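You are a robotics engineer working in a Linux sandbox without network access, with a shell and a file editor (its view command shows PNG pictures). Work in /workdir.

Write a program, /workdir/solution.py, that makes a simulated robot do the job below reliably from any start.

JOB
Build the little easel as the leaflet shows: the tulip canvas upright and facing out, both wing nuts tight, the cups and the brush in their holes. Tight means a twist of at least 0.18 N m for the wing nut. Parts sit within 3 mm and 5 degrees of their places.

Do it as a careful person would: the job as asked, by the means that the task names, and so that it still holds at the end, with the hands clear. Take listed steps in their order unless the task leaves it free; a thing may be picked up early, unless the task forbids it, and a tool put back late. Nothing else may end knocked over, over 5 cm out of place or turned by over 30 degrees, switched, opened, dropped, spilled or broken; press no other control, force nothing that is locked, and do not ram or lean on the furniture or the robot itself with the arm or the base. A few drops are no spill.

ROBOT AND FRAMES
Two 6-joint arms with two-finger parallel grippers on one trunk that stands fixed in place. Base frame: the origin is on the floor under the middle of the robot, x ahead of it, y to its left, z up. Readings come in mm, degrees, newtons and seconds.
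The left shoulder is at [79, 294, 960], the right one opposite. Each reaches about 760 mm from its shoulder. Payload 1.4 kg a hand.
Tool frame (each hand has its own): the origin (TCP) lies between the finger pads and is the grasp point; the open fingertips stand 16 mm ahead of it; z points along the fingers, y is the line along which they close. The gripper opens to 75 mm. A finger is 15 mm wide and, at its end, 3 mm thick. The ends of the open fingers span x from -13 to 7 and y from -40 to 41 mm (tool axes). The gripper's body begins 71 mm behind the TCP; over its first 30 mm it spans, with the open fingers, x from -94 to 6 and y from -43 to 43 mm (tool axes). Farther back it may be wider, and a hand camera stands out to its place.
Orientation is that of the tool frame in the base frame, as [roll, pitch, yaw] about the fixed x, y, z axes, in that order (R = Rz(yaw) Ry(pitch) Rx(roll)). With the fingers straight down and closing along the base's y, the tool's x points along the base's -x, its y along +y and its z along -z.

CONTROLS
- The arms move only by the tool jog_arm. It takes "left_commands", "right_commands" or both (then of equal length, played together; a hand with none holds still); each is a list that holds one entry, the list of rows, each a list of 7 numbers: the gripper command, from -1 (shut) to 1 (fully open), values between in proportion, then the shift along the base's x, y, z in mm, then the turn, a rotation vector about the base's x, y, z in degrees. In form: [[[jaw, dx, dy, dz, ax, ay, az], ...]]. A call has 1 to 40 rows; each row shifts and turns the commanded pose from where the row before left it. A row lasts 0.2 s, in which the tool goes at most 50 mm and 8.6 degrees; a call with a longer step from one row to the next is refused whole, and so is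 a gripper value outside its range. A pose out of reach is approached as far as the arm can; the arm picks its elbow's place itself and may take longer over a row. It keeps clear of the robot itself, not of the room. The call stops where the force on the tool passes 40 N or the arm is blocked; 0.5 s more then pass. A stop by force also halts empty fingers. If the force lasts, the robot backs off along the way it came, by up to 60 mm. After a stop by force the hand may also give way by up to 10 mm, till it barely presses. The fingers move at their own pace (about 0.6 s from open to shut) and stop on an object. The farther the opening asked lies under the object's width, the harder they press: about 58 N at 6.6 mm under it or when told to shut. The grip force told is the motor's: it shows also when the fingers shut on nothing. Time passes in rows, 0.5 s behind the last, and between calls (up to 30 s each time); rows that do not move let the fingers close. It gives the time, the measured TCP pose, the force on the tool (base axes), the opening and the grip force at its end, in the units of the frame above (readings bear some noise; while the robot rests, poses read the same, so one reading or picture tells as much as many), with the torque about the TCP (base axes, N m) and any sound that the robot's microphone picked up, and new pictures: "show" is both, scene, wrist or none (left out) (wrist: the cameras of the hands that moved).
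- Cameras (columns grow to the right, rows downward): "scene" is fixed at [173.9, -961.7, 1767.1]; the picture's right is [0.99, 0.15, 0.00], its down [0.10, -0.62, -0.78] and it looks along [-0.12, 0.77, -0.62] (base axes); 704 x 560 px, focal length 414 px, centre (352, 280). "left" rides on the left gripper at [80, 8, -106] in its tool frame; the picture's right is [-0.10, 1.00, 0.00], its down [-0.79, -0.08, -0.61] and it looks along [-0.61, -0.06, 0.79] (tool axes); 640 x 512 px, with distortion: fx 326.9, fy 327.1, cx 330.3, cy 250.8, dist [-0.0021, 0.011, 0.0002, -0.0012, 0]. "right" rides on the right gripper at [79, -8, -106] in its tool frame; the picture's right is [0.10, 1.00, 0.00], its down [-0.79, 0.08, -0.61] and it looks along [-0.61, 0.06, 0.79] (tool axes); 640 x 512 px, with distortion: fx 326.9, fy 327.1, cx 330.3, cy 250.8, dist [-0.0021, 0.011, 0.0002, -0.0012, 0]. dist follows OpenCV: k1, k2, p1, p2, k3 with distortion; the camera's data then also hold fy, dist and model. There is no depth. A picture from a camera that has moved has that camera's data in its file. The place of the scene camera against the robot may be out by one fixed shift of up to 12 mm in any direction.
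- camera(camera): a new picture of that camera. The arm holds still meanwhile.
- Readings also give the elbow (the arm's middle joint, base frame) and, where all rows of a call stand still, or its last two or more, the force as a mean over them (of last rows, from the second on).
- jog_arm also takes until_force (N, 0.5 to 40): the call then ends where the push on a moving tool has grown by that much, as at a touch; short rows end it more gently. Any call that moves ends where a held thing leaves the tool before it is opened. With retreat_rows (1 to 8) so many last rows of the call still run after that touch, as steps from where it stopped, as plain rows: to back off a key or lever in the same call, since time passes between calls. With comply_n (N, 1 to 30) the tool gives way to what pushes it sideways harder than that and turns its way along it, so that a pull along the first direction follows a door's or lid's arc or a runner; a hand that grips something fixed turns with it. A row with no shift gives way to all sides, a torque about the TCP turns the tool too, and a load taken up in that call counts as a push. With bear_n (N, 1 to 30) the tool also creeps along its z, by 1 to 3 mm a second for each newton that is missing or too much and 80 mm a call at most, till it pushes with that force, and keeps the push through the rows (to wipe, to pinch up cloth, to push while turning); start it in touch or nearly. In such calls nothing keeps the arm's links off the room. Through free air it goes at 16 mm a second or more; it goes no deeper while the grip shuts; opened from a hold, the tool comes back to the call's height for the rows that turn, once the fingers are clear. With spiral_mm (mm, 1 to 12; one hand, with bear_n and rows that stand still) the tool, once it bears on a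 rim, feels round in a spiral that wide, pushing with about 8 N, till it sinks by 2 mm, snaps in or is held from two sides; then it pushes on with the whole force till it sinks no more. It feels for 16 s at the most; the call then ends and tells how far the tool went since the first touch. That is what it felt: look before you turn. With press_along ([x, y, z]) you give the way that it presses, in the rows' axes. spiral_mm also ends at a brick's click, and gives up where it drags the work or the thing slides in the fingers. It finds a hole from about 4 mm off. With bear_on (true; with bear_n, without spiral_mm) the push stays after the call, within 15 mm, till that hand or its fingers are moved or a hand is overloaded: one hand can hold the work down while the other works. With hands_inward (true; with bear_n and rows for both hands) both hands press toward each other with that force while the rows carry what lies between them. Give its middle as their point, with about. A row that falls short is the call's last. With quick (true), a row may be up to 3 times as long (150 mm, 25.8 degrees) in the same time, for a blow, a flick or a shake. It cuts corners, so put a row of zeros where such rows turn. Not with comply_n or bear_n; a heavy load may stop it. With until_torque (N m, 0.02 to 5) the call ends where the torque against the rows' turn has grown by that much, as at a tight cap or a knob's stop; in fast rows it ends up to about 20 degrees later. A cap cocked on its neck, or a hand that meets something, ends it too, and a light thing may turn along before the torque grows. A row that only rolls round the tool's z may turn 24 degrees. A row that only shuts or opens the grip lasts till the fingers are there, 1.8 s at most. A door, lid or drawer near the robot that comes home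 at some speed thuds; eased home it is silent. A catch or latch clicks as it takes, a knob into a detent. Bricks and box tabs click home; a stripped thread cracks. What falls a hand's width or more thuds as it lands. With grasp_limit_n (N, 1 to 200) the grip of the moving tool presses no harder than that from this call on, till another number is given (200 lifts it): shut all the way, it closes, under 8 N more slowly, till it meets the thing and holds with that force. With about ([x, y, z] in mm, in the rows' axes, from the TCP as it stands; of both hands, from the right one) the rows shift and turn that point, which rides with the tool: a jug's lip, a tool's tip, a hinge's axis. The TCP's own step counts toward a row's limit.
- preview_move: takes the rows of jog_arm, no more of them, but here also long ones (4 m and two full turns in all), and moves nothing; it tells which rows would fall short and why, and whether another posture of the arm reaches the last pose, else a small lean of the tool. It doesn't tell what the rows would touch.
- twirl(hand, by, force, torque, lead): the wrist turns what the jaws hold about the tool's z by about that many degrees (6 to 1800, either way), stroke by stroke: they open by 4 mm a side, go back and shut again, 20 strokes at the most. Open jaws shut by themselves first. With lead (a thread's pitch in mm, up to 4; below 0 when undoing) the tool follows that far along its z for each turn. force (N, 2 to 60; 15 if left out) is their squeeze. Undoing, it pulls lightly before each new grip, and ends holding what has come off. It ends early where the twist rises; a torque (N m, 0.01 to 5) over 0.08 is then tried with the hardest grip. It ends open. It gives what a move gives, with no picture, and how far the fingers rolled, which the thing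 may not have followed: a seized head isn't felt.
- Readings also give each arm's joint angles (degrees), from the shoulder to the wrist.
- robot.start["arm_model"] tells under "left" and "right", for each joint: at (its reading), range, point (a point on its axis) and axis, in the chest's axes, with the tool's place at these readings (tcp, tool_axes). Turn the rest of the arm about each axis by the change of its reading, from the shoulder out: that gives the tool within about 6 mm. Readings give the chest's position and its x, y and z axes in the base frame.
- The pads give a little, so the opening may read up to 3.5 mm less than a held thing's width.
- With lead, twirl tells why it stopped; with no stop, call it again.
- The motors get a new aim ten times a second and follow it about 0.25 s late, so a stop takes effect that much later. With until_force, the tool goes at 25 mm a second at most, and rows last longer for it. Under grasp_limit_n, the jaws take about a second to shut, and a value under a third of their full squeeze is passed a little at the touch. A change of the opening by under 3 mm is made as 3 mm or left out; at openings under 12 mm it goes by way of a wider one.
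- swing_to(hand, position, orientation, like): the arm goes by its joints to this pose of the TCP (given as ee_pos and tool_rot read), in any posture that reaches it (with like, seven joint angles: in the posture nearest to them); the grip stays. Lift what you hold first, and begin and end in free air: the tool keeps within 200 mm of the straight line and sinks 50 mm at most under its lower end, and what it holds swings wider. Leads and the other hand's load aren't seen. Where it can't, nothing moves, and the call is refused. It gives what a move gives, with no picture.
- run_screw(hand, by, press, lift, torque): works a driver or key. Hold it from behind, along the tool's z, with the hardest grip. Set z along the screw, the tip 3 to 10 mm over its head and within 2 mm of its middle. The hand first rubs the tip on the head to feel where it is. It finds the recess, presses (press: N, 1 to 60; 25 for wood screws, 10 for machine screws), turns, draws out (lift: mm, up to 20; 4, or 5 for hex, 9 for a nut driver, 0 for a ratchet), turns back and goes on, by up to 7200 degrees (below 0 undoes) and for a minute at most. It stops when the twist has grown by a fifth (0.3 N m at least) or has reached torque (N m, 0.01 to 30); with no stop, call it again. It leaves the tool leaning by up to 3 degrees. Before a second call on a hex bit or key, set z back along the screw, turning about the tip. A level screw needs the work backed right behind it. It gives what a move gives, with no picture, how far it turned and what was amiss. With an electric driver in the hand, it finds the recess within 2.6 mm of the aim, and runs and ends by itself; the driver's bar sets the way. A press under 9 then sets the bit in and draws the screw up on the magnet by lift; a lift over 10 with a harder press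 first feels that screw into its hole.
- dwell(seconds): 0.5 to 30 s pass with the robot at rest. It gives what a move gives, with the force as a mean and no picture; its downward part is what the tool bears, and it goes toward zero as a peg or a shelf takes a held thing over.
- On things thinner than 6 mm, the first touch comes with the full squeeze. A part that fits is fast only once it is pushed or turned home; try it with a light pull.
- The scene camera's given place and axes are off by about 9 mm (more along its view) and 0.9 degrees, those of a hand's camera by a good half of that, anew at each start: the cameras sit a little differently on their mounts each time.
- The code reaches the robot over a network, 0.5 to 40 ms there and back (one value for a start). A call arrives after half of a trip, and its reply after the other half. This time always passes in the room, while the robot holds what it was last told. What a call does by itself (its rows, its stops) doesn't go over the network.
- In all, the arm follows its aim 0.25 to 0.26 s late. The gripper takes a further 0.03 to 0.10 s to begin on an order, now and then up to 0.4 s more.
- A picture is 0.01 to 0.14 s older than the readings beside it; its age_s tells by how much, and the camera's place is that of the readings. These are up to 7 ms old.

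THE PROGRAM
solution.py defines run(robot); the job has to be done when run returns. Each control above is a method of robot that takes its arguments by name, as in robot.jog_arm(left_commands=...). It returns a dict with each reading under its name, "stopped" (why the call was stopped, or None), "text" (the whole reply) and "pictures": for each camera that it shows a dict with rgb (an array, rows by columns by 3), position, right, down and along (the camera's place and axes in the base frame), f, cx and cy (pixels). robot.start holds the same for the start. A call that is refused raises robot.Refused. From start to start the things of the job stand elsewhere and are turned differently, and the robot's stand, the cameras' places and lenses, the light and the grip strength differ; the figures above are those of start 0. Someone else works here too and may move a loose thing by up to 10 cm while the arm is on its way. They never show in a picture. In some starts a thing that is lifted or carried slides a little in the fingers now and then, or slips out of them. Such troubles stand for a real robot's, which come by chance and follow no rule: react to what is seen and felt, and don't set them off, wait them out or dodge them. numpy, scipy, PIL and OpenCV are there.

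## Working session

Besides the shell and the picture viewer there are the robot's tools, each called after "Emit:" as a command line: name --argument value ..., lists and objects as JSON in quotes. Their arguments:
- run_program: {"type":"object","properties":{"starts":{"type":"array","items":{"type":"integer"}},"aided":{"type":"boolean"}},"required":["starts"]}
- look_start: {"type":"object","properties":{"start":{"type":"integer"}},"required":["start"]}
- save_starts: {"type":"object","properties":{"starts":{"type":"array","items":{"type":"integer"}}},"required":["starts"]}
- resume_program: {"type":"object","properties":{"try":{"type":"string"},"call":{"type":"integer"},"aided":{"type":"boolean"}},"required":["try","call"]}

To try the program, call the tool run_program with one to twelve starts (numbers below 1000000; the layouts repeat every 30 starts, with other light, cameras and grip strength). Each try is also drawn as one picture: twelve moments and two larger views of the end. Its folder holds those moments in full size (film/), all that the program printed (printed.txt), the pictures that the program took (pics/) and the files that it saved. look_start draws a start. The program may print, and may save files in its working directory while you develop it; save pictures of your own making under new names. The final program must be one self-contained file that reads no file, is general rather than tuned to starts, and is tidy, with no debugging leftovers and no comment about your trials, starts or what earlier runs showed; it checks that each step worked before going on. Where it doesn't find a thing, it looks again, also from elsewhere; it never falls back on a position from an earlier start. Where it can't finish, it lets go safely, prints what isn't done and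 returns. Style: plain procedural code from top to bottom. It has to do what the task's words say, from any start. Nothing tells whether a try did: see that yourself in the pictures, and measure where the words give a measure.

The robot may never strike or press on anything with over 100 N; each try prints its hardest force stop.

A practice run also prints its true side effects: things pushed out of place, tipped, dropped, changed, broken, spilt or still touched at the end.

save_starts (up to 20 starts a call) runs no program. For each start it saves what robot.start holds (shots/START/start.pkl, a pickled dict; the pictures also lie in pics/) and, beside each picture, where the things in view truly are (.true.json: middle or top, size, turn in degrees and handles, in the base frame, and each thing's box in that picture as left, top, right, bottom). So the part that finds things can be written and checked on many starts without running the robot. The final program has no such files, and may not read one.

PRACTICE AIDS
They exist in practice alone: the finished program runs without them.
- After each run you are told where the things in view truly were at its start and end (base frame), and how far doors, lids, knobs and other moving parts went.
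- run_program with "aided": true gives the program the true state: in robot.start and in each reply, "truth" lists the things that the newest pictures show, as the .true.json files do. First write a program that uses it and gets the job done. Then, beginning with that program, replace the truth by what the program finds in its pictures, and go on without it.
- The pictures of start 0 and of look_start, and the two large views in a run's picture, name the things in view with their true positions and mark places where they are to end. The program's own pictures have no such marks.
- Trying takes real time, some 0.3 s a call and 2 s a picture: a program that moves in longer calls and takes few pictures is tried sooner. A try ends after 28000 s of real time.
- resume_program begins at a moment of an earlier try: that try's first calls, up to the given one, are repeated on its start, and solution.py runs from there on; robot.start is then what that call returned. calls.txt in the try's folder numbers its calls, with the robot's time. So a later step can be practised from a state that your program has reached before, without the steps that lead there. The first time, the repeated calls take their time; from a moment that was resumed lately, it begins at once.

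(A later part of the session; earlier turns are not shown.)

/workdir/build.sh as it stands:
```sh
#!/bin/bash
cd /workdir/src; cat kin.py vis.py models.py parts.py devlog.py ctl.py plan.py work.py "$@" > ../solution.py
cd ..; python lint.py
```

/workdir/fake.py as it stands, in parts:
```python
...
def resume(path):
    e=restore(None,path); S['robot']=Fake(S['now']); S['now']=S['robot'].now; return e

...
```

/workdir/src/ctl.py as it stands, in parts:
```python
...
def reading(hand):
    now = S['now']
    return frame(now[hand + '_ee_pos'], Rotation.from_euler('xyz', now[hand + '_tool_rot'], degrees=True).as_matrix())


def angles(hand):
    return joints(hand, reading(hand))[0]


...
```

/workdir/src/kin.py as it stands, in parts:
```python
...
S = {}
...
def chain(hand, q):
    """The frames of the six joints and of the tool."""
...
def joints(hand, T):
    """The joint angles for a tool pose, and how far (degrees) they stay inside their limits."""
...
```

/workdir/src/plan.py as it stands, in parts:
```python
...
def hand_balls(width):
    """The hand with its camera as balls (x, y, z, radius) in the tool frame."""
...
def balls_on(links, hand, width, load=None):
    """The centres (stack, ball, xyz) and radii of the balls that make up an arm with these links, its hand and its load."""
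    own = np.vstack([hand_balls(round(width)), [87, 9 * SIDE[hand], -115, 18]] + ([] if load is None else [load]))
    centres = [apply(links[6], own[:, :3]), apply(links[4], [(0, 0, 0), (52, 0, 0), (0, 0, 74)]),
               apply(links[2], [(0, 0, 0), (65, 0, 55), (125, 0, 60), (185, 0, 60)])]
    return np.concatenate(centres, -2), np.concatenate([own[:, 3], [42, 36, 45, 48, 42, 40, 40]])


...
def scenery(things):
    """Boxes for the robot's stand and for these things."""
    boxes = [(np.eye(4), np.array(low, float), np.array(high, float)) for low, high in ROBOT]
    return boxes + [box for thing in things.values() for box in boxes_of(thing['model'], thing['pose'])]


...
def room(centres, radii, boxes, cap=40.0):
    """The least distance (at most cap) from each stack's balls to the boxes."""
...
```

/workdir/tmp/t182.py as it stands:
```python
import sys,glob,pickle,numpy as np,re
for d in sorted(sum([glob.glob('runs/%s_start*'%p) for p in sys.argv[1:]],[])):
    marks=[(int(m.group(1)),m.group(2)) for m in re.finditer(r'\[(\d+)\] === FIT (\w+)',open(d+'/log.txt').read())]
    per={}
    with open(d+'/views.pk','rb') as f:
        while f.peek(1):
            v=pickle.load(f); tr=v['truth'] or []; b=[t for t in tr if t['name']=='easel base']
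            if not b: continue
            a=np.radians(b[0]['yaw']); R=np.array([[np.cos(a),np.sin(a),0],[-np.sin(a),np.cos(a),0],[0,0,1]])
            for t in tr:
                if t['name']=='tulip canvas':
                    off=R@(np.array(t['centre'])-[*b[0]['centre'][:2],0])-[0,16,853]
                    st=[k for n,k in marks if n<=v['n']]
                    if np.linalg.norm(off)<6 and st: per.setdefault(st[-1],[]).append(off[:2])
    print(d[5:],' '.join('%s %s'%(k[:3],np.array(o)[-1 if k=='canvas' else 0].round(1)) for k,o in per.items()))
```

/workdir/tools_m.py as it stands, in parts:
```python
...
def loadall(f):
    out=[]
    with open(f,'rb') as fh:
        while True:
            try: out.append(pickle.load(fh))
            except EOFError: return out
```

```bash
cd /workdir && ./build.sh find.py job.py && cp solution.py tmp/solution_049.py && rm -rf runs/048_*/pics runs/046_*/pics && grep -n "before - 12" solution.py
```

```text
1806:    for height in (before - 12, -1) if before > 16 else (-1,):
```

Emit:
run_program --starts '[220,192,194,199,208,215,217,213,218,200]' --aided true

```text
start 220: the program ran to its end; ended at 326 s after 145 calls; force stops 0; side effects: none; picture: runs/049_start220/film.png
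truly, at the start (base frame, mm): easel base middle [471.0, 70.0, 753.0], turned -86.0 degrees; canvas ledge middle [441.0, -352.0, 753.0], turned 15.0 degrees; tulip canvas middle [475.0, 310.0, 790.0], turned -90.0 degrees; canvas clamp middle [380.0, 350.0, 746.0], turned 89.0 degrees; easel crossbar middle [269.0, -129.0, 746.0], turned -24.0 degrees; red paintbrush middle [465.0, -130.0, 809.0], turned -90.0 degrees; easel upright middle [305.0, 338.0, 748.0], turned 90.0 degrees; ledge peg middle [339.0, 66.0, 747.0], turned -1.0 degrees; washer middle [474.0, -187.0, 757.0], turned -87.0 degrees; dipper cup middle [322.0, -221.0, 761.0], turned -3.0 degrees; easel upright middle [230.0, 369.0, 748.0], turned 85.0 degrees; ledge peg middle [272.0, 63.0, 747.0], turned 132.0 degrees; washer middle [465.0, -230.0, 757.0], turned -90.0 degrees; dipper cup middle [537.0, -236.0, 761.0], turned 31.0 degrees; leaflet middle [699.0, 94.0, 873.0], turned -86.0 degrees
truly, at the end (base frame, mm): easel base middle [388.0, 81.0, 753.0], turned -90.0 degrees; canvas ledge middle [441.0, -352.0, 753.0], turned 15.0 degrees; tulip canvas middle [475.0, 310.0, 790.0], turned -90.0 degrees; canvas clamp middle [380.0, 350.0, 746.0], turned 89.0 degrees; easel crossbar middle [269.0, -129.0, 746.0], turned -24.0 degrees; red paintbrush middle [465.0, -130.0, 809.0], turned -90.0 degrees; easel upright middle [305.0, 338.0, 748.0], turned 90.0 degrees; ledge peg middle [498.0, -486.0, 747.0], turned -78.0 degrees; washer middle [474.0, -187.0, 757.0], turned -87.0 degrees; dipper cup middle [322.0, -221.0, 761.0], turned -3.0 degrees; easel upright middle [230.0, 369.0, 748.0], turned 85.0 degrees; ledge peg middle [271.0, 62.0, 747.0], turned 132.0 degrees; washer middle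 [465.0, -230.0, 757.0], turned -90.0 degrees; dipper cup middle [537.0, -236.0, 761.0], turned 31.0 degrees; wing nut middle [178.0, 144.0, 747.0], turned 31.0 degrees; wing nut middle [194.0, 53.0, 748.0], turned -7.0 degrees
Stopped because the left arm was stopped on its way - still to be fitted: upright, upright, peg, peg, ledge, canvas, clamp, crossbar, washer, washer, nut, nut, cup, cup, brush
calls 145 cpu 143

start 192: the program ran to its end; ended at 2009 s after 1046 calls; force stops 0; side effects: none; picture: runs/049_start192/film.png
truly, at the start (base frame, mm): easel base middle [442.0, 33.0, 753.0], turned -95.0 degrees; canvas ledge middle [453.0, -378.0, 753.0], turned -170.0 degrees; tulip canvas middle [525.0, 260.0, 790.0], turned -90.0 degrees; canvas clamp middle [425.0, 306.0, 746.0], turned -88.0 degrees; easel crossbar middle [387.0, -197.0, 746.0], turned -70.0 degrees; red paintbrush middle [515.0, -180.0, 809.0], turned -90.0 degrees; easel upright middle [355.0, 288.0, 748.0], turned 90.0 degrees; ledge peg middle [604.0, 104.0, 747.0], turned -9.0 degrees; washer middle [515.0, -235.0, 757.0], turned -90.0 degrees; dipper cup middle [224.0, -307.0, 761.0], turned 78.0 degrees; easel upright middle [259.0, 248.0, 748.0], turned 87.0 degrees; ledge peg middle [593.0, -50.0, 747.0], turned 120.0 degrees; dipper cup middle [309.0, -138.0, 761.0], turned -17.0 degrees; wing nut middle [276.0, -245.0, 748.0], turned 26.0 degrees; wing nut middle [218.0, 48.0, 748.0], turned 23.0 degrees
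truly, at the end (base frame, mm): easel base middle [397.0, 13.0, 753.0], turned -95.0 degrees; canvas ledge middle [421.0, 10.0, 808.0], turned -95.0 degrees; tulip canvas middle [413.0, 11.0, 853.0], turned -94.0 degrees; canvas clamp middle [417.0, 11.0, 904.0], turned -95.0 degrees; easel crossbar middle [432.0, 10.0, 932.0], turned -94.0 degrees; red paintbrush middle [341.0, -85.0, 811.0], turned -33.0 degrees; easel upright middle [436.0, 64.0, 848.0], turned 84.0 degrees; ledge peg middle [427.0, 65.0, 788.0], turned -96.0 degrees; dipper cup middle [344.0, -29.0, 767.0], turned -137.0 degrees; easel upright middle [427.0, -45.0, 848.0], turned 83.0 degrees; ledge peg middle [418.0, -44.0, 788.0], turned -97.0 degrees; washer middle [436.0, 64.0, 939.0], turned 10.0 degrees; dipper cup middle [352.0, 61.0, 767.0], turned -8.0 degrees; wing nut middle [436.0, 64.0, 948.0], turned 68.0 degrees
The easel is built.
calls 1046 cpu 175

start 194: the program ran to its end; ended at 2099 s after 1046 calls; force stops 0; side effects: none; picture: runs/049_start194/film.png
truly, at the start (base frame, mm): easel base middle [451.0, -48.0, 753.0], turned -90.0 degrees; canvas ledge middle [453.0, -332.0, 753.0], turned -90.0 degrees; tulip canvas middle [525.0, 210.0, 790.0], turned -90.0 degrees; canvas clamp middle [445.0, 211.0, 746.0], turned -93.0 degrees; easel crossbar middle [315.0, -281.0, 746.0], turned -85.0 degrees; red paintbrush middle [515.0, -230.0, 809.0], turned -90.0 degrees; easel upright middle [365.0, 224.0, 748.0], turned 94.0 degrees; ledge peg middle [605.0, 94.0, 747.0], turned -128.0 degrees; washer middle [505.0, -286.0, 757.0], turned -97.0 degrees; dipper cup middle [324.0, -128.0, 761.0], turned 56.0 degrees; easel upright middle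 [269.0, 270.0, 748.0], turned 89.0 degrees; ledge peg middle [224.0, -39.0, 747.0], turned -155.0 degrees; washer middle [515.0, -330.0, 757.0], turned -90.0 degrees; dipper cup middle [431.0, -471.0, 761.0], turned 26.0 degrees; wing nut middle [241.0, 104.0, 748.0], turned 29.0 degrees; wing nut middle [297.0, -16.0, 748.0], turned -62.0 degrees
truly, at the end (base frame, mm): easel base middle [405.0, -41.0, 753.0], turned -91.0 degrees; canvas ledge middle [429.0, -42.0, 807.0], turned -90.0 degrees; tulip canvas middle [421.0, -41.0, 853.0], turned -90.0 degrees; canvas clamp middle [425.0, -41.0, 904.0], turned -90.0 degrees; easel crossbar middle [440.0, -42.0, 932.0], turned -89.0 degrees; red paintbrush middle [357.0, -143.0, 811.0], turned -91.0 degrees; easel upright middle [441.0, 13.0, 848.0], turned 89.0 degrees; ledge peg middle [431.0, 14.0, 788.0], turned -92.0 degrees; dipper cup middle [357.0, 4.0, 767.0], turned 98.0 degrees; easel upright middle [440.0, -96.0, 849.0], turned 88.0 degrees; ledge peg middle [431.0, -96.0, 788.0], turned -91.0 degrees; washer middle [440.0, -97.0, 939.0], turned -68.0 degrees; dipper cup middle [355.0, -87.0, 767.0], turned 71.0 degrees; wing nut middle [440.0, -96.0, 948.0], turned 172.0 degrees; wing nut middle [441.0, 13.0, 948.0], turned -49.0 degrees
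The easel is built.
calls 1046 cpu 215

start 199: the program ran to its end; ended at 2075 s after 1037 calls; force stops 0; side effects: none; picture: runs/049_start199/film.png
truly, at the start (base frame, mm): easel base middle [476.0, 111.0, 753.0], turned -90.0 degrees; canvas ledge middle [555.0, -254.0, 753.0], turned 9.0 degrees; tulip canvas middle [525.0, 360.0, 790.0], turned -90.0 degrees; canvas clamp middle [436.0, 405.0, 746.0], turned -96.0 degrees; easel crossbar middle [386.0, -240.0, 746.0], turned -114.0 degrees; red paintbrush middle [515.0, -80.0, 809.0], turned -90.0 degrees; easel upright middle [346.0, 380.0, 748.0], turned 93.0 degrees; ledge peg middle [418.0, -48.0, 747.0], turned 75.0 degrees; washer middle [506.0, -134.0, 757.0], turned -97.0 degrees; dipper cup middle [410.0, -122.0, 761.0], turned -85.0 degrees; easel upright middle [236.0, 332.0, 748.0], turned 86.0 degrees; ledge peg middle [301.0, 183.0, 747.0], turned -98.0 degrees; washer middle [515.0, -180.0, 757.0], turned -90.0 degrees; dipper cup middle [279.0, -246.0, 761.0], turned 80.0 degrees; wing nut middle [214.0, 128.0, 748.0], turned -74.0 degrees; wing nut middle [343.0, 43.0, 748.0], turned -84.0 degrees
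truly, at the end (base frame, mm): easel base middle [394.0, 45.0, 753.0], turned -91.0 degrees; canvas ledge middle [418.0, 45.0, 808.0], turned -90.0 degrees; tulip canvas middle [410.0, 46.0, 853.0], turned -90.0 degrees; canvas clamp middle [414.0, 45.0, 904.0], turned -90.0 degrees; easel crossbar middle [429.0, 44.0, 932.0], turned -90.0 degrees; red paintbrush middle [345.0, -57.0, 811.0], turned -91.0 degrees; easel upright middle [428.0, -10.0, 849.0], turned 87.0 degrees; ledge peg middle [419.0, -10.0, 788.0], turned -92.0 degrees; dipper cup middle [345.0, 90.0, 767.0], turned 177.0 degrees; easel upright middle [429.0, 99.0, 849.0], turned 88.0 degrees; ledge peg middle [420.0, 100.0, 788.0], turned -92.0 degrees; washer middle [429.0, 100.0, 939.0], turned 16.0 degrees; dipper cup middle [342.0, 0.0, 767.0], turned 141.0 degrees; wing nut middle [429.0, 99.0, 948.0], turned -27.0 degrees
The easel is built.
calls 1037 cpu 193

start 208: the program ran to its end; ended at 2497 s after 1174 calls; force stops 0; side effects: none; picture: runs/049_start208/film.png
truly, at the start (base frame, mm): easel base middle [408.0, 125.0, 753.0], turned -92.0 degrees; canvas ledge middle [374.0, -158.0, 753.0], turned -90.0 degrees; tulip canvas middle [475.0, 360.0, 790.0], turned -90.0 degrees; canvas clamp middle [383.0, 451.0, 746.0], turned -93.0 degrees; easel crossbar middle [223.0, -58.0, 746.0], turned -81.0 degrees; red paintbrush middle [465.0, -80.0, 809.0], turned -90.0 degrees; easel upright middle [300.0, 385.0, 748.0], turned 86.0 degrees; ledge peg middle [219.0, 211.0, 747.0], turned -126.0 degrees; washer middle [465.0, -135.0, 757.0], turned -90.0 degrees; dipper cup middle [304.0, -215.0, 761.0], turned -165.0 degrees; easel upright middle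 [187.0, 381.0, 748.0], turned 89.0 degrees; ledge peg middle [191.0, 57.0, 747.0], turned 6.0 degrees; dipper cup middle [214.0, -180.0, 761.0], turned -79.0 degrees; wing nut middle [532.0, 199.0, 748.0], turned -43.0 degrees; wing nut middle [284.0, 166.0, 748.0], turned -64.0 degrees; leaflet middle [672.0, 211.0, 873.0], turned -89.0 degrees
truly, at the end (base frame, mm): easel base middle [398.0, 179.0, 753.0], turned -69.0 degrees; canvas ledge middle [421.0, 187.0, 807.0], turned -69.0 degrees; tulip canvas middle [413.0, 186.0, 853.0], turned -69.0 degrees; canvas clamp middle [417.0, 186.0, 904.0], turned -69.0 degrees; easel crossbar middle [431.0, 192.0, 932.0], turned 111.0 degrees; red paintbrush middle [390.0, 67.0, 811.0], turned -85.0 degrees; easel upright middle [450.0, 140.0, 848.0], turned 108.0 degrees; ledge peg middle [442.0, 137.0, 788.0], turned -72.0 degrees; washer middle [412.0, 243.0, 939.0], turned -150.0 degrees; dipper cup middle [335.0, 203.0, 767.0], turned 86.0 degrees; easel upright middle [412.0, 243.0, 848.0], turned 109.0 degrees; ledge peg middle [403.0, 240.0, 788.0], turned -71.0 degrees; dipper cup middle [368.0, 120.0, 767.0], turned 107.0 degrees; wing nut middle [412.0, 243.0, 948.0], turned -28.0 degrees
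The easel is built.
calls 1174 cpu 779

start 215: the program ran to its end; ended at 2219 s after 1050 calls; force stops 0; side effects: none; picture: runs/049_start215/film.png
truly, at the start (base frame, mm): easel base middle [423.0, 169.0, 753.0], turned -91.0 degrees; canvas ledge middle [390.0, -211.0, 753.0], turned 95.0 degrees; tulip canvas middle [475.0, 410.0, 790.0], turned -90.0 degrees; canvas clamp middle [384.0, 415.0, 746.0], turned -88.0 degrees; easel crossbar middle [249.0, -235.0, 746.0], turned -14.0 degrees; red paintbrush middle [465.0, -30.0, 809.0], turned -90.0 degrees; easel upright middle [294.0, 431.0, 748.0], turned 92.0 degrees; ledge peg middle [277.0, 245.0, 747.0], turned -64.0 degrees; washer middle [458.0, -87.0, 757.0], turned -87.0 degrees; dipper cup middle [201.0, 190.0, 761.0], turned -31.0 degrees; easel upright middle [177.0, 420.0, 748.0], turned 91.0 degrees; ledge peg middle [231.0, 44.0, 747.0], turned 92.0 degrees; washer middle [465.0, -130.0, 757.0], turned -90.0 degrees; dipper cup middle [539.0, -142.0, 761.0], turned -98.0 degrees; wing nut middle [536.0, -18.0, 748.0], turned 127.0 degrees; wing nut middle [278.0, -153.0, 748.0], turned 22.0 degrees
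truly, at the end (base frame, mm): easel base middle [394.0, 112.0, 753.0], turned -109.0 degrees; canvas ledge middle [417.0, 104.0, 808.0], turned -109.0 degrees; tulip canvas middle [410.0, 108.0, 853.0], turned -109.0 degrees; canvas clamp middle [412.0, 105.0, 904.0], turned -109.0 degrees; easel crossbar middle [427.0, 101.0, 932.0], turned 71.0 degrees; red paintbrush middle [315.0, 31.0, 811.0], turned -94.0 degrees; easel upright middle [409.0, 48.0, 849.0], turned 71.0 degrees; ledge peg middle [436.0, 156.0, 788.0], turned -112.0 degrees; washer middle [409.0, 47.0, 939.0], turned 138.0 degrees; dipper cup middle [332.0, 87.0, 767.0], turned -171.0 degrees; easel upright middle [445.0, 153.0, 849.0], turned 69.0 degrees; ledge peg middle [400.0, 51.0, 788.0], turned -109.0 degrees; washer middle [444.0, 153.0, 939.0], turned 84.0 degrees; dipper cup middle [362.0, 170.0, 767.0], turned -91.0 degrees; wing nut middle [409.0, 48.0, 948.0], turned 145.0 degrees; wing nut middle [445.0, 153.0, 948.0], turned 131.0 degrees
The easel is built.
calls 1050 cpu 307

start 217: the program ran to its end; ended at 2114 s after 1076 calls; force stops 1, the hardest at 46 N; side effects: none; picture: runs/049_start217/film.png
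truly, at the start (base frame, mm): easel base middle [464.0, 17.0, 753.0], turned -93.0 degrees; canvas ledge middle [448.0, -232.0, 753.0], turned -88.0 degrees; tulip canvas middle [525.0, 260.0, 790.0], turned -90.0 degrees; canvas clamp middle [447.0, 290.0, 746.0], turned -101.0 degrees; easel crossbar middle [378.0, -230.0, 746.0], turned -97.0 degrees; red paintbrush middle [515.0, -180.0, 809.0], turned -90.0 degrees; easel upright middle [363.0, 266.0, 748.0], turned 90.0 degrees; ledge peg middle [224.0, 92.0, 747.0], turned -125.0 degrees; washer middle [515.0, -235.0, 757.0], turned -90.0 degrees; dipper cup middle [327.0, -392.0, 761.0], turned -169.0 degrees; easel upright middle [243.0, 271.0, 748.0], turned 82.0 degrees; ledge peg middle [262.0, -147.0, 747.0], turned -157.0 degrees; washer middle [515.0, -280.0, 757.0], turned -90.0 degrees; dipper cup middle [391.0, -393.0, 761.0], turned 119.0 degrees; wing nut middle [322.0, -28.0, 748.0], turned 109.0 degrees; wing nut middle [310.0, -216.0, 748.0], turned -80.0 degrees
truly, at the end (base frame, mm): easel base middle [435.0, 30.0, 753.0], turned -90.0 degrees; canvas ledge middle [459.0, 30.0, 807.0], turned -89.0 degrees; tulip canvas middle [451.0, 30.0, 853.0], turned -89.0 degrees; canvas clamp middle [455.0, 30.0, 904.0], turned -90.0 degrees; easel crossbar middle [470.0, 30.0, 932.0], turned -88.0 degrees; red paintbrush middle [388.0, -74.0, 811.0], turned -27.0 degrees; easel upright middle [470.0, -25.0, 849.0], turned 88.0 degrees; ledge peg middle [461.0, -25.0, 788.0], turned -91.0 degrees; dipper cup middle [384.0, 74.0, 767.0], turned 147.0 degrees; easel upright middle [469.0, 85.0, 848.0], turned 90.0 degrees; ledge peg middle [460.0, 85.0, 788.0], turned -91.0 degrees; washer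 middle [469.0, 85.0, 939.0], turned -7.0 degrees; dipper cup middle [385.0, -16.0, 767.0], turned 75.0 degrees; wing nut middle [469.0, 85.0, 948.0], turned 122.0 degrees; wing nut middle [470.0, -25.0, 948.0], turned -47.0 degrees
The easel is built.
calls 1076 cpu 201

start 213: the program ran to its end; ended at 2187 s after 1071 calls; force stops 0; side effects: none; picture: runs/049_start213/film.png
truly, at the start (base frame, mm): easel base middle [443.0, -30.0, 753.0], turned -92.0 degrees; canvas ledge middle [437.0, -279.0, 753.0], turned 79.0 degrees; tulip canvas middle [525.0, 210.0, 790.0], turned -90.0 degrees; canvas clamp middle [593.0, 126.0, 746.0], turned 76.0 degrees; easel crossbar middle [580.0, -169.0, 746.0], turned -71.0 degrees; red paintbrush middle [515.0, -230.0, 809.0], turned -90.0 degrees; easel upright middle [347.0, 257.0, 748.0], turned 94.0 degrees; ledge peg middle [445.0, 149.0, 747.0], turned -40.0 degrees; washer middle [515.0, -285.0, 757.0], turned -90.0 degrees; dipper cup middle [279.0, -216.0, 761.0], turned 87.0 degrees; easel upright middle [249.0, 245.0, 748.0], turned 89.0 degrees; ledge peg middle [596.0, -57.0, 747.0], turned -142.0 degrees; washer middle [515.0, -330.0, 757.0], turned -90.0 degrees; dipper cup middle [350.0, -314.0, 761.0], turned 113.0 degrees; wing nut middle [275.0, -273.0, 748.0], turned 11.0 degrees; wing nut middle [323.0, 77.0, 748.0], turned -180.0 degrees
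truly, at the end (base frame, mm): easel base middle [393.0, -19.0, 753.0], turned -96.0 degrees; canvas ledge middle [417.0, -21.0, 808.0], turned -95.0 degrees; tulip canvas middle [408.0, -21.0, 853.0], turned -96.0 degrees; canvas clamp middle [413.0, -21.0, 904.0], turned -95.0 degrees; easel crossbar middle [429.0, -23.0, 932.0], turned -95.0 degrees; red paintbrush middle [336.0, -116.0, 811.0], turned -22.0 degrees; easel upright middle [423.0, -77.0, 849.0], turned 82.0 degrees; ledge peg middle [424.0, 33.0, 788.0], turned -98.0 degrees; dipper cup middle [349.0, 31.0, 767.0], turned -165.0 degrees; easel upright middle [433.0, 32.0, 848.0], turned 83.0 degrees; ledge peg middle [413.0, -76.0, 788.0], turned -98.0 degrees; washer middle [433.0, 32.0, 939.0], turned -25.0 degrees; dipper cup middle [339.0, -60.0, 767.0], turned -41.0 degrees; wing nut middle [433.0, 32.0, 948.0], turned -160.0 degrees
The easel is built.
calls 1071 cpu 233

start 218: the program ran to its end; ended at 2234 s after 1068 calls; force stops 0; side effects: none; picture: runs/049_start218/film.png
truly, at the start (base frame, mm): easel base middle [519.0, -6.0, 753.0], turned 11.0 degrees; canvas ledge middle [440.0, -260.0, 753.0], turned -17.0 degrees; tulip canvas middle [575.0, 260.0, 790.0], turned -90.0 degrees; canvas clamp middle [497.0, 245.0, 746.0], turned -84.0 degrees; easel crossbar middle [708.0, -353.0, 746.0], turned 79.0 degrees; red paintbrush middle [565.0, -180.0, 809.0], turned -90.0 degrees; easel upright middle [415.0, 229.0, 748.0], turned 86.0 degrees; ledge peg middle [343.0, -25.0, 747.0], turned 84.0 degrees; washer middle [565.0, -235.0, 757.0], turned -90.0 degrees; dipper cup middle [309.0, -113.0, 761.0], turned 134.0 degrees; easel upright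 middle [307.0, 161.0, 748.0], turned 72.0 degrees; ledge peg middle [300.0, -222.0, 747.0], turned -98.0 degrees; washer middle [565.0, -280.0, 757.0], turned -90.0 degrees; dipper cup middle [454.0, -420.0, 761.0], turned -73.0 degrees; wing nut middle [364.0, -142.0, 748.0], turned 9.0 degrees; wing nut middle [422.0, -141.0, 748.0], turned -122.0 degrees
truly, at the end (base frame, mm): easel base middle [394.0, 33.0, 753.0], turned -100.0 degrees; canvas ledge middle [418.0, 28.0, 808.0], turned -100.0 degrees; tulip canvas middle [410.0, 31.0, 853.0], turned -100.0 degrees; canvas clamp middle [414.0, 29.0, 904.0], turned -100.0 degrees; easel crossbar middle [429.0, 26.0, 932.0], turned 81.0 degrees; red paintbrush middle [330.0, -60.0, 811.0], turned -68.0 degrees; easel upright middle [419.0, -27.0, 849.0], turned 78.0 degrees; ledge peg middle [429.0, 83.0, 788.0], turned -102.0 degrees; dipper cup middle [354.0, 85.0, 767.0], turned 124.0 degrees; easel upright middle [438.0, 81.0, 848.0], turned 78.0 degrees; ledge peg middle [410.0, -25.0, 788.0], turned -102.0 degrees; dipper cup middle [338.0, -3.0, 767.0], turned -39.0 degrees
The easel is built.
calls 1068 cpu 312

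start 200: the program ran to its end; ended at 2204 s after 1120 calls; force stops 0; side effects: none; picture: runs/049_start200/film.png
truly, at the start (base frame, mm): easel base middle [514.0, -88.0, 753.0], turned -94.0 degrees; canvas ledge middle [675.0, -395.0, 753.0], turned 77.0 degrees; tulip canvas middle [575.0, 160.0, 790.0], turned -90.0 degrees; canvas clamp middle [496.0, 145.0, 746.0], turned -83.0 degrees; easel crossbar middle [402.0, -301.0, 746.0], turned -55.0 degrees; red paintbrush middle [565.0, -280.0, 809.0], turned -90.0 degrees; easel upright middle [408.0, 234.0, 748.0], turned 95.0 degrees; ledge peg middle [651.0, 133.0, 747.0], turned 157.0 degrees; washer middle [560.0, -333.0, 757.0], turned -90.0 degrees; dipper cup middle [318.0, -119.0, 761.0], turned 117.0 degrees; easel upright middle [311.0, 216.0, 748.0], turned 98.0 degrees; ledge peg middle [382.0, -132.0, 747.0], turned -52.0 degrees; washer middle [565.0, -380.0, 757.0], turned -90.0 degrees; dipper cup middle [506.0, -478.0, 761.0], turned 34.0 degrees; wing nut middle [640.0, -92.0, 748.0], turned -83.0 degrees; wing nut middle [413.0, -450.0, 748.0], turned -165.0 degrees
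truly, at the end (base frame, mm): easel base middle [418.0, -61.0, 753.0], turned -95.0 degrees; canvas ledge middle [443.0, -64.0, 807.0], turned -95.0 degrees; tulip canvas middle [433.0, -62.0, 853.0], turned -95.0 degrees; canvas clamp middle [438.0, -63.0, 904.0], turned -95.0 degrees; easel crossbar middle [454.0, -65.0, 932.0], turned 85.0 degrees; red paintbrush middle [362.0, -160.0, 811.0], turned -63.0 degrees; easel upright middle [458.0, -10.0, 848.0], turned 83.0 degrees; ledge peg middle [439.0, -118.0, 788.0], turned -97.0 degrees; washer middle [448.0, -119.0, 939.0], turned -16.0 degrees; dipper cup middle [373.0, -12.0, 767.0], turned -159.0 degrees; easel upright middle [448.0, -119.0, 848.0], turned 82.0 degrees; ledge peg middle [449.0, -9.0, 788.0], turned -97.0 degrees; dipper cup middle [366.0, -102.0, 767.0], turned 57.0 degrees; wing nut middle [458.0, -10.0, 948.0], turned -166.0 degrees; wing nut middle [448.0, -119.0, 948.0], turned 173.0 degrees
The easel is built.
calls 1120 cpu 213
```

```bash
cd /workdir && export OMP_NUM_THREADS=1 && python tmp/fin.py 049 | cut -c1-200; python tmp/t182.py 049 | sed 's/cla.*cro/ cro/; s/was.*bru/ end/'; for d in runs/049_*; do echo -n "${d#runs/049_start}: "; grep TROUBLE $d/log.txt | sed -E 's/ TROUBLE the//' | tr '\n' ';' | cut -c1-330; echo; done; awk -F'[][]' '$2>=85' runs/049_start220/log.txt | grep -v "fit \|sites" | cut -c1-170 | head -60
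```

```text
049_start192 15 
049_start194 15 cup0[1.9 0.8 0. ] y162 t0
049_start199 15 
049_start200 15 
049_start208 15 
049_start213 15 
049_start215 15 
049_start217 15 
049_start218 15 
049_start220 0 
049_start192 can [ 0.7 -0.9]  cro [-0.3 -1. ]  end [0.6 0.1]
049_start194 can [0. 0.]  cro [0. 0.]  end [-0.3 -0. ]
049_start199 can [-1.3 -0. ]  cro [-1.3 -1. ]  end [-1.3 -0. ]
049_start200 can [-0.3 -1. ]  cro [-0.2 -2. ]  end [-0.3 -1. ]
049_start208 can [-2.1  0.9]  cro [-1.2  0.5]  end [-1.2  0.5]
049_start213 can [ 0.5 -1.9]  cro [ 0.4 -0.9]  end [ 0.4 -0.9]
049_start215 can [-1.1 -0.5]  cro [ 0.2 -1.1]  end [-1.4  0.4]
049_start217 can [ 0.3 -1. ]  cro [-0.7 -1. ]  end [0. 0.]
049_start218 can [-0.6 -0.9]  cro [ 0.3 -0.7]  end [-0.8  0.1]
049_start220 
192: 
194: [97] peg 2 is not where it was ;[479] washer 2 has slid in the fingers ;

199: 
200: 
208: [1068] cup 1 has slid in the fingers ;[1071] right arm was stopped on its way ;[1073] right hand was held up ;

213: [78] base is not where it was ;[435] clamp slipped out of the fingers ;

215: [464] crossbar is not where it was ;

217: [134] clamp is not where it was ;[297] right arm was stopped on its way ;

218: [123] base slipped out of the fingers ;[448] clamp is not where it was ;

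220: [114] left arm was stopped on its way ;[117] left arm was stopped on its way ;[120] left arm was stopped on its way ;[123] left arm was stopped on its way ;[126] left arm was stopped on its way ;[129] left arm was stopped on its way ;[132] left arm was stopped on its way ;[135] left arm was stopped on its way ;[138] left arm was

[85] calibrate 14 [2.73 3.53] [ 0.2 -0.8  0.2  2.4  0.4  1.2  0.   0.   0.1  0.4  0.4  0.  13.3  1.2 -1.2 -0.  -0.2 -0.7 -0.1 -0.  -0. ] [ 0.1 -0.3 -0.2  1.1 -0.2  1.4  0
[88] calibrate 15 [2.69 3.72] [ 0.1 -0.8  0.2  2.4  0.4  1.1  0.   0.   0.1  0.4  0.3  0.  13.3  1.  -1.2  0.1 -0.2 -0.7 -0.1 -0.  -0. ] [ 0.1 -0.3 -0.2  1.2 -0.2  1.4  0
[92] calibrate 16 [2.87 5.24] [ 0.  -0.9  0.2  2.4  0.4  1.1 -0.   0.   0.1  0.4  0.3  0.  13.   1.  -1.2  0.1 -0.2 -0.7 -0.1 -0.  -0. ] [-0.2 -0.2 -0.4  1.1 -0.3  1.   0
[94] calibrate 17 [2.94 4.43] [-0.  -0.9  0.3  2.3  0.4  1.2 -0.   0.   0.1  0.4  0.4  0.  13.   1.2 -1.1  0.1 -0.2 -0.8 -0.1 -0.  -0. ] [-0.3  0.2 -0.6  0.9 -0.3  0.8 -0
[97] calibrate 18 [3.07 4.63] [-0.  -0.9  0.3  2.3  0.4  1.2  0.   0.   0.1  0.4  0.3  0.  13.1  0.5 -1.1  0.1 -0.2 -0.7 -0.1 -0.  -0. ] [-0.2 -0.2 -0.2  0.7 -0.2  0.8 -0
[97] === MOVE nut 2 left 18.35 45 [381.46 511.05]
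[104]   settle [ 1.38  1.43 -0.41] [ 1.18  0.94 -0.32] [ 0.59 -0.25 -0.24]
[107]   settle [ 4.12 -1.19  3.58] [ 3.93 -1.29  3.38] [ 3.46 -1.55  3.05]
[108] gripped nut 2 12.2 60.0 [-4.92 -0.55  3.37]
[111] lifted [-8.18  1.23 -8.44  0.68  1.02 -0.5 ]
[112] !! left None ["left hand out of reach, approached as far as the arm can: row 4 (row 4: the arm would meet the robot's body; short by 4.0 mm and 0.0 degrees)"]
[113] anchored left None [-0.1 -0.2 -0.7  0.  -0.1 -0.1]
[113] stopped off [-197.43 -389.8    -0.33   -2.57    2.68 -138.41]
[114] anchored left None [ 0.  -0.1 -0.1  0.   0.   0. ]
[114] TROUBLE the left arm was stopped on its way 
[115] !! left None ["left hand out of reach, approached as far as the arm can: row 2 (row 2: the arm would meet the robot's body; short by 6.0 mm and 0.0 degrees)"]
[116] anchored left None [ 0.1  -0.1  -0.2  -0.08 -0.1   0.06]
[116] stopped off [  13.66    2.4    -0.55   -2.39    2.57 -135.26]
[117] anchored left None [ 0.   0.   0.  -0.  -0.  -0.1]
[117] TROUBLE the left arm was stopped on its way 
[118] !! left None ["left hand out of reach, approached as far as the arm can: row 2 (row 2: the arm would meet the robot's body; short by 7.0 mm and 0.0 degrees)"]
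[119] anchored left None [ 0.1 -0.1 -0.3  0.   0.   0. ]
[119] stopped off [  13.76    2.31   -0.64   -2.39    2.57 -135.36]
[120] anchored left None [0.  0.  0.1 0.  0.  0. ]
[120] TROUBLE the left arm was stopped on its way 
[121] !! left None ["left hand out of reach, approached as far as the arm can: row 2 (row 2: the arm would meet the robot's body; short by 6.0 mm and 0.0 degrees)"]
[122] anchored left None [ 0.  -0.1 -0.2  0.   0.   0. ]
[122] stopped off [  13.76    2.31   -0.64   -2.39    2.57 -135.36]
[123] anchored left None [0. 0. 0. 0. 0. 0.]
[123] TROUBLE the left arm was stopped on its way 
[124] !! left None ["left hand out of reach, approached as far as the arm can: row 2 (row 2: the arm would meet the robot's body; short by 6.0 mm and 0.0 degrees)"]
[125] anchored left None [ 0.1  -0.1  -0.4  -0.08 -0.1   0.06]
[125] stopped off [  13.56    2.5    -0.55   -2.39    2.57 -135.26]
[126] anchored left None [0. 0. 0. 0. 0. 0.]
[126] TROUBLE the left arm was stopped on its way 
[127] !! left None ["left hand out of reach, approached as far as the arm can: row 2 (row 2: the arm would meet the robot's body; short by 5.0 mm and 0.0 degrees)"]
[128] anchored left None [ 0.2  -0.1  -0.4  -0.08 -0.1   0.06]
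[128] stopped off [  13.56    2.5    -0.35   -2.39    2.57 -135.26]
[129] anchored left None [0. 0. 0. 0. 0. 0.]
[129] TROUBLE the left arm was stopped on its way 
[130] !! left None ["left hand out of reach, approached as far as the arm can: row 2 (row 2: the arm would meet the robot's body; short by 6.0 mm and 0.0 degrees)"]
[131] anchored left None [ 0.   0.  -0.2 -0.  -0.  -0.1]
[131] stopped off [  13.56    2.51   -0.44   -2.39    2.57 -135.36]
[132] anchored left None [0.  0.  0.1 0.  0.  0. ]
[132] TROUBLE the left arm was stopped on its way 
[133] !! left None ["left hand out of reach, approached as far as the arm can: row 2 (row 2: the arm would meet the robot's body; short by 6.0 mm and 0.0 degrees)"]
[134] anchored left None [ 0.1 -0.1 -0.2  0.   0.   0. ]
[134] stopped off [  13.66    2.41   -0.44   -2.39    2.57 -135.36]
[135] anchored left None [0. 0. 0. 0. 0. 0.]
[135] TROUBLE the left arm was stopped on its way 
[136] !! left None ["left hand out of reach, approached as far as the arm can: row 2 (row 2: the arm would meet the robot's body; short by 6.0 mm and 0.0 degrees)"]
[137] anchored left None [ 0.   0.  -0.2  0.   0.   0. ]
[137] stopped off [  13.66    2.41   -0.44   -2.39    2.57 -135.36]
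[138] anchored left None [0. 0. 0. 0. 0. 0.]
[138] TROUBLE the left arm was stopped on its way 
[139] !! left None ["left hand out of reach, approached as far as the arm can: row 2 (row 2: the arm would meet the robot's body; short by 6.0 mm and 0.0 degrees)"]
[140] anchored left None [ 0.   0.  -0.2  0.   0.   0. ]
[140] stopped off [  13.66    2.41   -0.44   -2.39    2.57 -135.36]
[141] anchored left None [0. 0. 0. 0. 0. 0.]
[141] TROUBLE the left arm was stopped on its way 
```

```bash
cd /workdir && export OMP_NUM_THREADS=1 && cat > tmp/t187.py <<'E'
import sys
exec(open('/workdir/sim.py').read().split("if __name__")[0])
resume('runs/049_start220/state_97.pk')
for c in loadall('runs/049_start220/calls.pk'):
    if 98<=c['n']<=118:
        S['now']=c['now']; h=c['hand']; q=angles(h)[None]; qa=joints(h,c['aims'][-1])[0][None]
        out=[]
        for qq in (q,qa):
            ce,ra=balls_on(chain(h,qq),h,71); d=np.array([room(ce[:,[k]],ra[[k]],scenery({}))[0] for k in range(len(ra))]); out.append((d.min().round(1),int(d.argmin()),ce[0,d.argmin()].round()))
        print(c['n'],h,c['rows'],reading(h)[:3,3].round(),c['now'][h+'_tool_rot'],'op',c['now'][h+'_opening'],*out,'reach' in c['now']['text'])
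print(len(hand_balls(71)))
E
python tmp/t187.py | sed 's/np.float64//g; s/array//g'
```

```text
98 right 31 [ 249. -482. 1001.] [-179.6, 10.8, 151.6] op 75.1 ((40.0), 0, ([ 237., -518.,  987.])) ((40.0), 0, ([ 235., -518.,  988.])) False
99 left 21 [191. 114. 784.] [-177.6, -30.7, 179.4] op 74.7 ((16.9), 8, ([184.,  76., 780.])) ((15.4), 8, ([183.,  75., 781.])) False
101 left 2 [187. 115. 771.] [-177.4, -30.6, 179.9] op 51.4 ((20.3), 23, ([189., 155., 779.])) ((19.2), 23, ([189., 154., 780.])) False
102 left 2 [172. 115. 756.] [-177.4, -30.7, 180.0] op 51.4 ((15.4), 28, ([185.,  75., 777.])) ((14.1), 28, ([183.,  73., 777.])) False
103 left 1 [172. 115. 757.] [-177.4, -30.7, -179.9] op 51.4 ((15.2), 28, ([185.,  74., 777.])) ((13.5), 28, ([183.,  72., 777.])) False
104 left 1 [172. 114. 757.] [-177.3, -30.7, -179.9] op 51.4 ((14.7), 28, ([184.,  73., 777.])) ((12.9), 28, ([182.,  72., 777.])) False
105 left 1 [171. 112. 756.] [-177.1, -30.7, -179.7] op 51.4 ((14.4), 35, ([190., 159., 783.])) ((11.0), 35, ([185., 158., 780.])) False
106 left 1 [171. 112. 756.] [-177.1, -30.7, -179.7] op 51.4 ((14.2), 35, ([190., 159., 782.])) ((9.4), 63, ([183., 118., 882.])) False
107 left 1 [170. 112. 756.] [-177.1, -30.5, -179.8] op 51.4 ((13.8), 35, ([189., 158., 782.])) ((6.9), 63, ([181., 118., 880.])) False
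108 left 2 [162. 113. 756.] [-177.5, -31.7, -179.7] op 12.2 ((6.7), 35, ([182., 159., 782.])) ((6.9), 63, ([181., 118., 880.])) False
109 left 2 [152. 114. 756.] [-178.0, -33.2, -179.5] op 12.2 ((0.3), 34, ([176.,  71., 785.])) ((3.6), 34, ([176.,  71., 781.])) False
110 left 2 [144. 115. 756.] [-178.5, -34.8, -179.3] op 12.2 ((-4.1), 41, ([175., 164., 791.])) ((-3.6), 41, ([176., 164., 788.])) False
111 left 6 [176. 116. 779.] [-178.9, -34.1, -179.5] op 12.2 ((8.0), 23, ([180., 156., 788.])) ((6.3), 15, ([175., 153., 784.])) False
112 left 40 [177. 116. 801.] [-179.0, -34.3, -179.4] op 12.2 ((-3.2), 2, ([166.,  78., 792.])) ((40.0), 0, ([415., 512., 851.])) True
115 left 40 [177. 116. 801.] [-179.0, -34.2, -179.5] op 12.2 ((-2.9), 2, ([166.,  78., 791.])) ((-38.9), 0, ([126., 140., 828.])) True
118 left 40 [177. 115. 801.] [-178.9, -34.1, -179.6] op 11.8 ((-3.0), 2, ([166.,  78., 791.])) ((-39.0), 0, ([126., 139., 828.])) True
64
```

```bash
cd /workdir && awk -F'[][]' '$2>=270 && $2<=305' runs/049_start217/log.txt | grep -v "fit \|sites\|settle" | cut -c1-200 | head -30; echo; awk -F'[][]' '$2>=1055 && $2<=1100' runs/049_start208/log.txt | grep -v "sites" | grep -v "fit base\|fit mate" | cut -c1-150 | head -44
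```

```text
[273] line_up [ 0.04 -0.04 -0.64 -0.02  0.   -0.07 -0.15  0.15  0.72 -0.12  0.09 -0.06] [0.34 0.5  0.32 0.66 0.62 0.61]
[273] twisted 2.5 6.65 [-13.34  -0.91   0.49]
[278] easel moved [-2.09 -1.42 -0.1 ]
[278] placed peg 2 left 0.63 98 0.73 [  0.08 -15.18   0.34] 0.33
[278]   TRUTH ledge peg [56.24 13.02 21.  ] yaw 0.0 tilt 3 [779.0, 795.0]
[278]   TRUTH ledge peg [-54.56  25.96  22.  ] yaw -1.0 tilt 1 [781.0, 795.0]
[278] pinch [ inf 3.96]
[281] placed peg 2 right 0.83 98 0.92 [  0.69 -12.63  -0.93] 0.9
[281]   TRUTH ledge peg [56.24 13.02 21.  ] yaw 0.0 tilt 3 [779.0, 795.0]
[281]   TRUTH ledge peg [-54.56  25.96  22.  ] yaw -1.0 tilt 1 [781.0, 795.0]
[283] pinched 41.0 56.6 [ 0.2  -0.66  1.43  0.25 -0.34 -0.34]
[288] pinched 38.0 57.0 [ 0.73 -0.63  0.57  0.39 -0.01 -0.88]
[291] pinched 41.0 56.2 [ 0.7   1.27  1.9   0.26 -0.61  0.02]
[294] easel moved [ 2.54 -1.83 -0.32]
[294] placed peg 2 right 0.88 81 0.77 [-0.15 -0.31 -0.15] 0.73
[294]   TRUTH ledge peg [56.45 25.02 22.  ] yaw 1.0 tilt 0 [781.0, 795.0]
[294]   TRUTH ledge peg [-54.56  25.96  22.  ] yaw -1.0 tilt 1 [781.0, 795.0]
[294] === FIT ledge right 4.17
[295] !! right stopped in row 19 (right hand): the force on the tool passed its limit at 46 N (the readings are from after the stop); the commanded pose is now the measured one []
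[296] anchored right None [-0.3   0.4   0.1  -0.28  0.16  0.18]
[296] stopped off [ 41.81 386.29  48.27  20.03 -10.91  51.49]
[297] anchored right None [ 0.3   0.3   0.1  -0.01 -0.04 -0.09]
[297] TROUBLE the right arm was stopped on its way 
[298] === FIT ledge right 6.28

[1056]   settle [ 2.22 -2.22  1.26] [ 0.01 -0.97  0.17]
[1057]   settle [-0.45 -0.49 -0.04]
[1058] gripped cup 1 32.0 15.6 [-1.12 -0.67 -0.5 ]
[1059] lifted [-2.42 -0.   -1.58  0.2   0.2  -0.23]
[1062] watch 7 [0.75 0.77] [275.45 344.38 872.48]
[1064]   fit held cup 1 n 115 sup 0.75 [-0.82  0.08 -0.74 -0.   -0.71  0.  ]
[1064]   fit cup 1 n 90 sup 0.84 [-2.48 -3.56 -0.88 -0.08  0.28  0.03]
[1064] line_up [-0.92  0.09 -2.2  -0.36 -0.15  0.27 -0.21  0.06  1.19 -0.02 -0.52  0.  ] [0.34 0.3  0.25 0.35 0.42 0.45]
[1064] leans [34.51 51.76 43.38 26.06] [ 4.69 15.53 10.81  4.6 ] [0, 1, 2, 3]
[1066]   settle [-1.48 -0.51  4.61] [-1.18 -2.29 -1.06]
[1068] slid in the hand 0.62 0.78 [-4.82  0.28  2.19 -0.13  4.24  0.12]
[1068]   fit held cup 1 n 116 sup 0.78 [-0.3   0.07  0.31  0.05  0.03 -0.05]
[1068]   fit cup 1 n 90 sup 0.5 [-5.52 -3.43 -1.32 -0.14 -1.12  0.09]
[1068] TROUBLE the cup 1 has slid in the fingers 
[1071] stopped off [-16.92 -18.88   8.38 -19.51  10.8  -23.46]
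[1071] TROUBLE the right arm was stopped on its way 
[1073]   settle [-15.53 -17.58   4.89]
[1073] TROUBLE the right hand was held up 
[1075]   settle [-15.66 -16.49   7.65]
[1080] anchored right None [ 0.2   0.2   0.   -0.08  0.05  0.08]
[1083]   fit cup 1 n 160 sup 0.18 [ 0.12 -0.61 -0.2  -0.01 -0.   -0.  ]
[1083]   fit cup 1 n 160 sup 0.18 [ 0.12 -0.32 -0.34 -0.02 -0.01  0.  ]
[1083]   fit cup 1 n 160 sup 0.21 [-0.91  1.69  0.05  0.    0.    0.  ]
[1083]   fit cup 1 n 160 sup 0.21 [0.02 0.04 0.05 0.01 0.01 0.  ]
[1083]   fit cup 1 n 160 sup 0.2 [-1.07  1.66  0.07  0.01  0.01  0.  ]
[1083]   fit cup 1 n 160 sup 0.2 [0.03 0.02 0.04 0.01 0.01 0.  ]
[1083]   fit cup 1 n 110 sup 0.83 [-1.41 -1.21 -0.08 -0.14  0.03 -0.  ]
[1083]   fit cup 1 n 110 sup 0.83 [-0.04 -0.04 -0.13 -0.14  0.03 -0.  ]
[1083]   fit cup 1 n 109 sup 0.83 [-1.44 -1.23 -0.06 -0.15  0.02 -0.  ]
[1083]   fit cup 1 n 109 sup 0.83 [-0.03 -0.02 -0.09 -0.15  0.02 -0.  ]
[1083]   fit cup 1 n 88 sup 0.01 [-0.35 -4.05  0.02  0.01  0.   -0.  ]
[1083]   fit cup 1 n 81 sup 0.04 [-7.61 -5.59  0.47 -0.   -0.03 -0.  ]
[1083]   fit cup 1 n 88 sup 0.01 [-1.07 -2.89  0.04  0.01 -0.   -0.  ]
[1083]   fit cup 1 n 86 sup 0.01 [ 0.65  1.82 -0.03  0.    0.    0.  ]
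[1083]   fit cup 1 n 90 sup 0.49 [-1.83 -4.8  -0.08 -0.02  0.02 -6.97]
[1083] mouth -0.68 1.7 1.19
[1083]   fit cup 1 n 90 sup 0.51 [-0.01 -0.4  -0.15 -0.01  0.01 -0.58]
[1083] mouth -0.68 1.56 1.19
[1083]   fit cup 1 n 133 sup 0.44 [-4.84 -0.19  0.17 -0.01  0.01 -6.94]
[1083] mouth 0.68 1.58 1.2
[1083]   fit cup 1 n 131 sup 0.43 [-0.28 -0.01  0.03 -0.01  0.02 -0.44]
[1083] mouth 0.68 1.64 1.2
[1083]   fit cup 1 n 74 sup 0.42 [-16.04   0.4    0.46  -0.     0.01   4.05]
[1083] mouth -0.71 0.58 1.02
```

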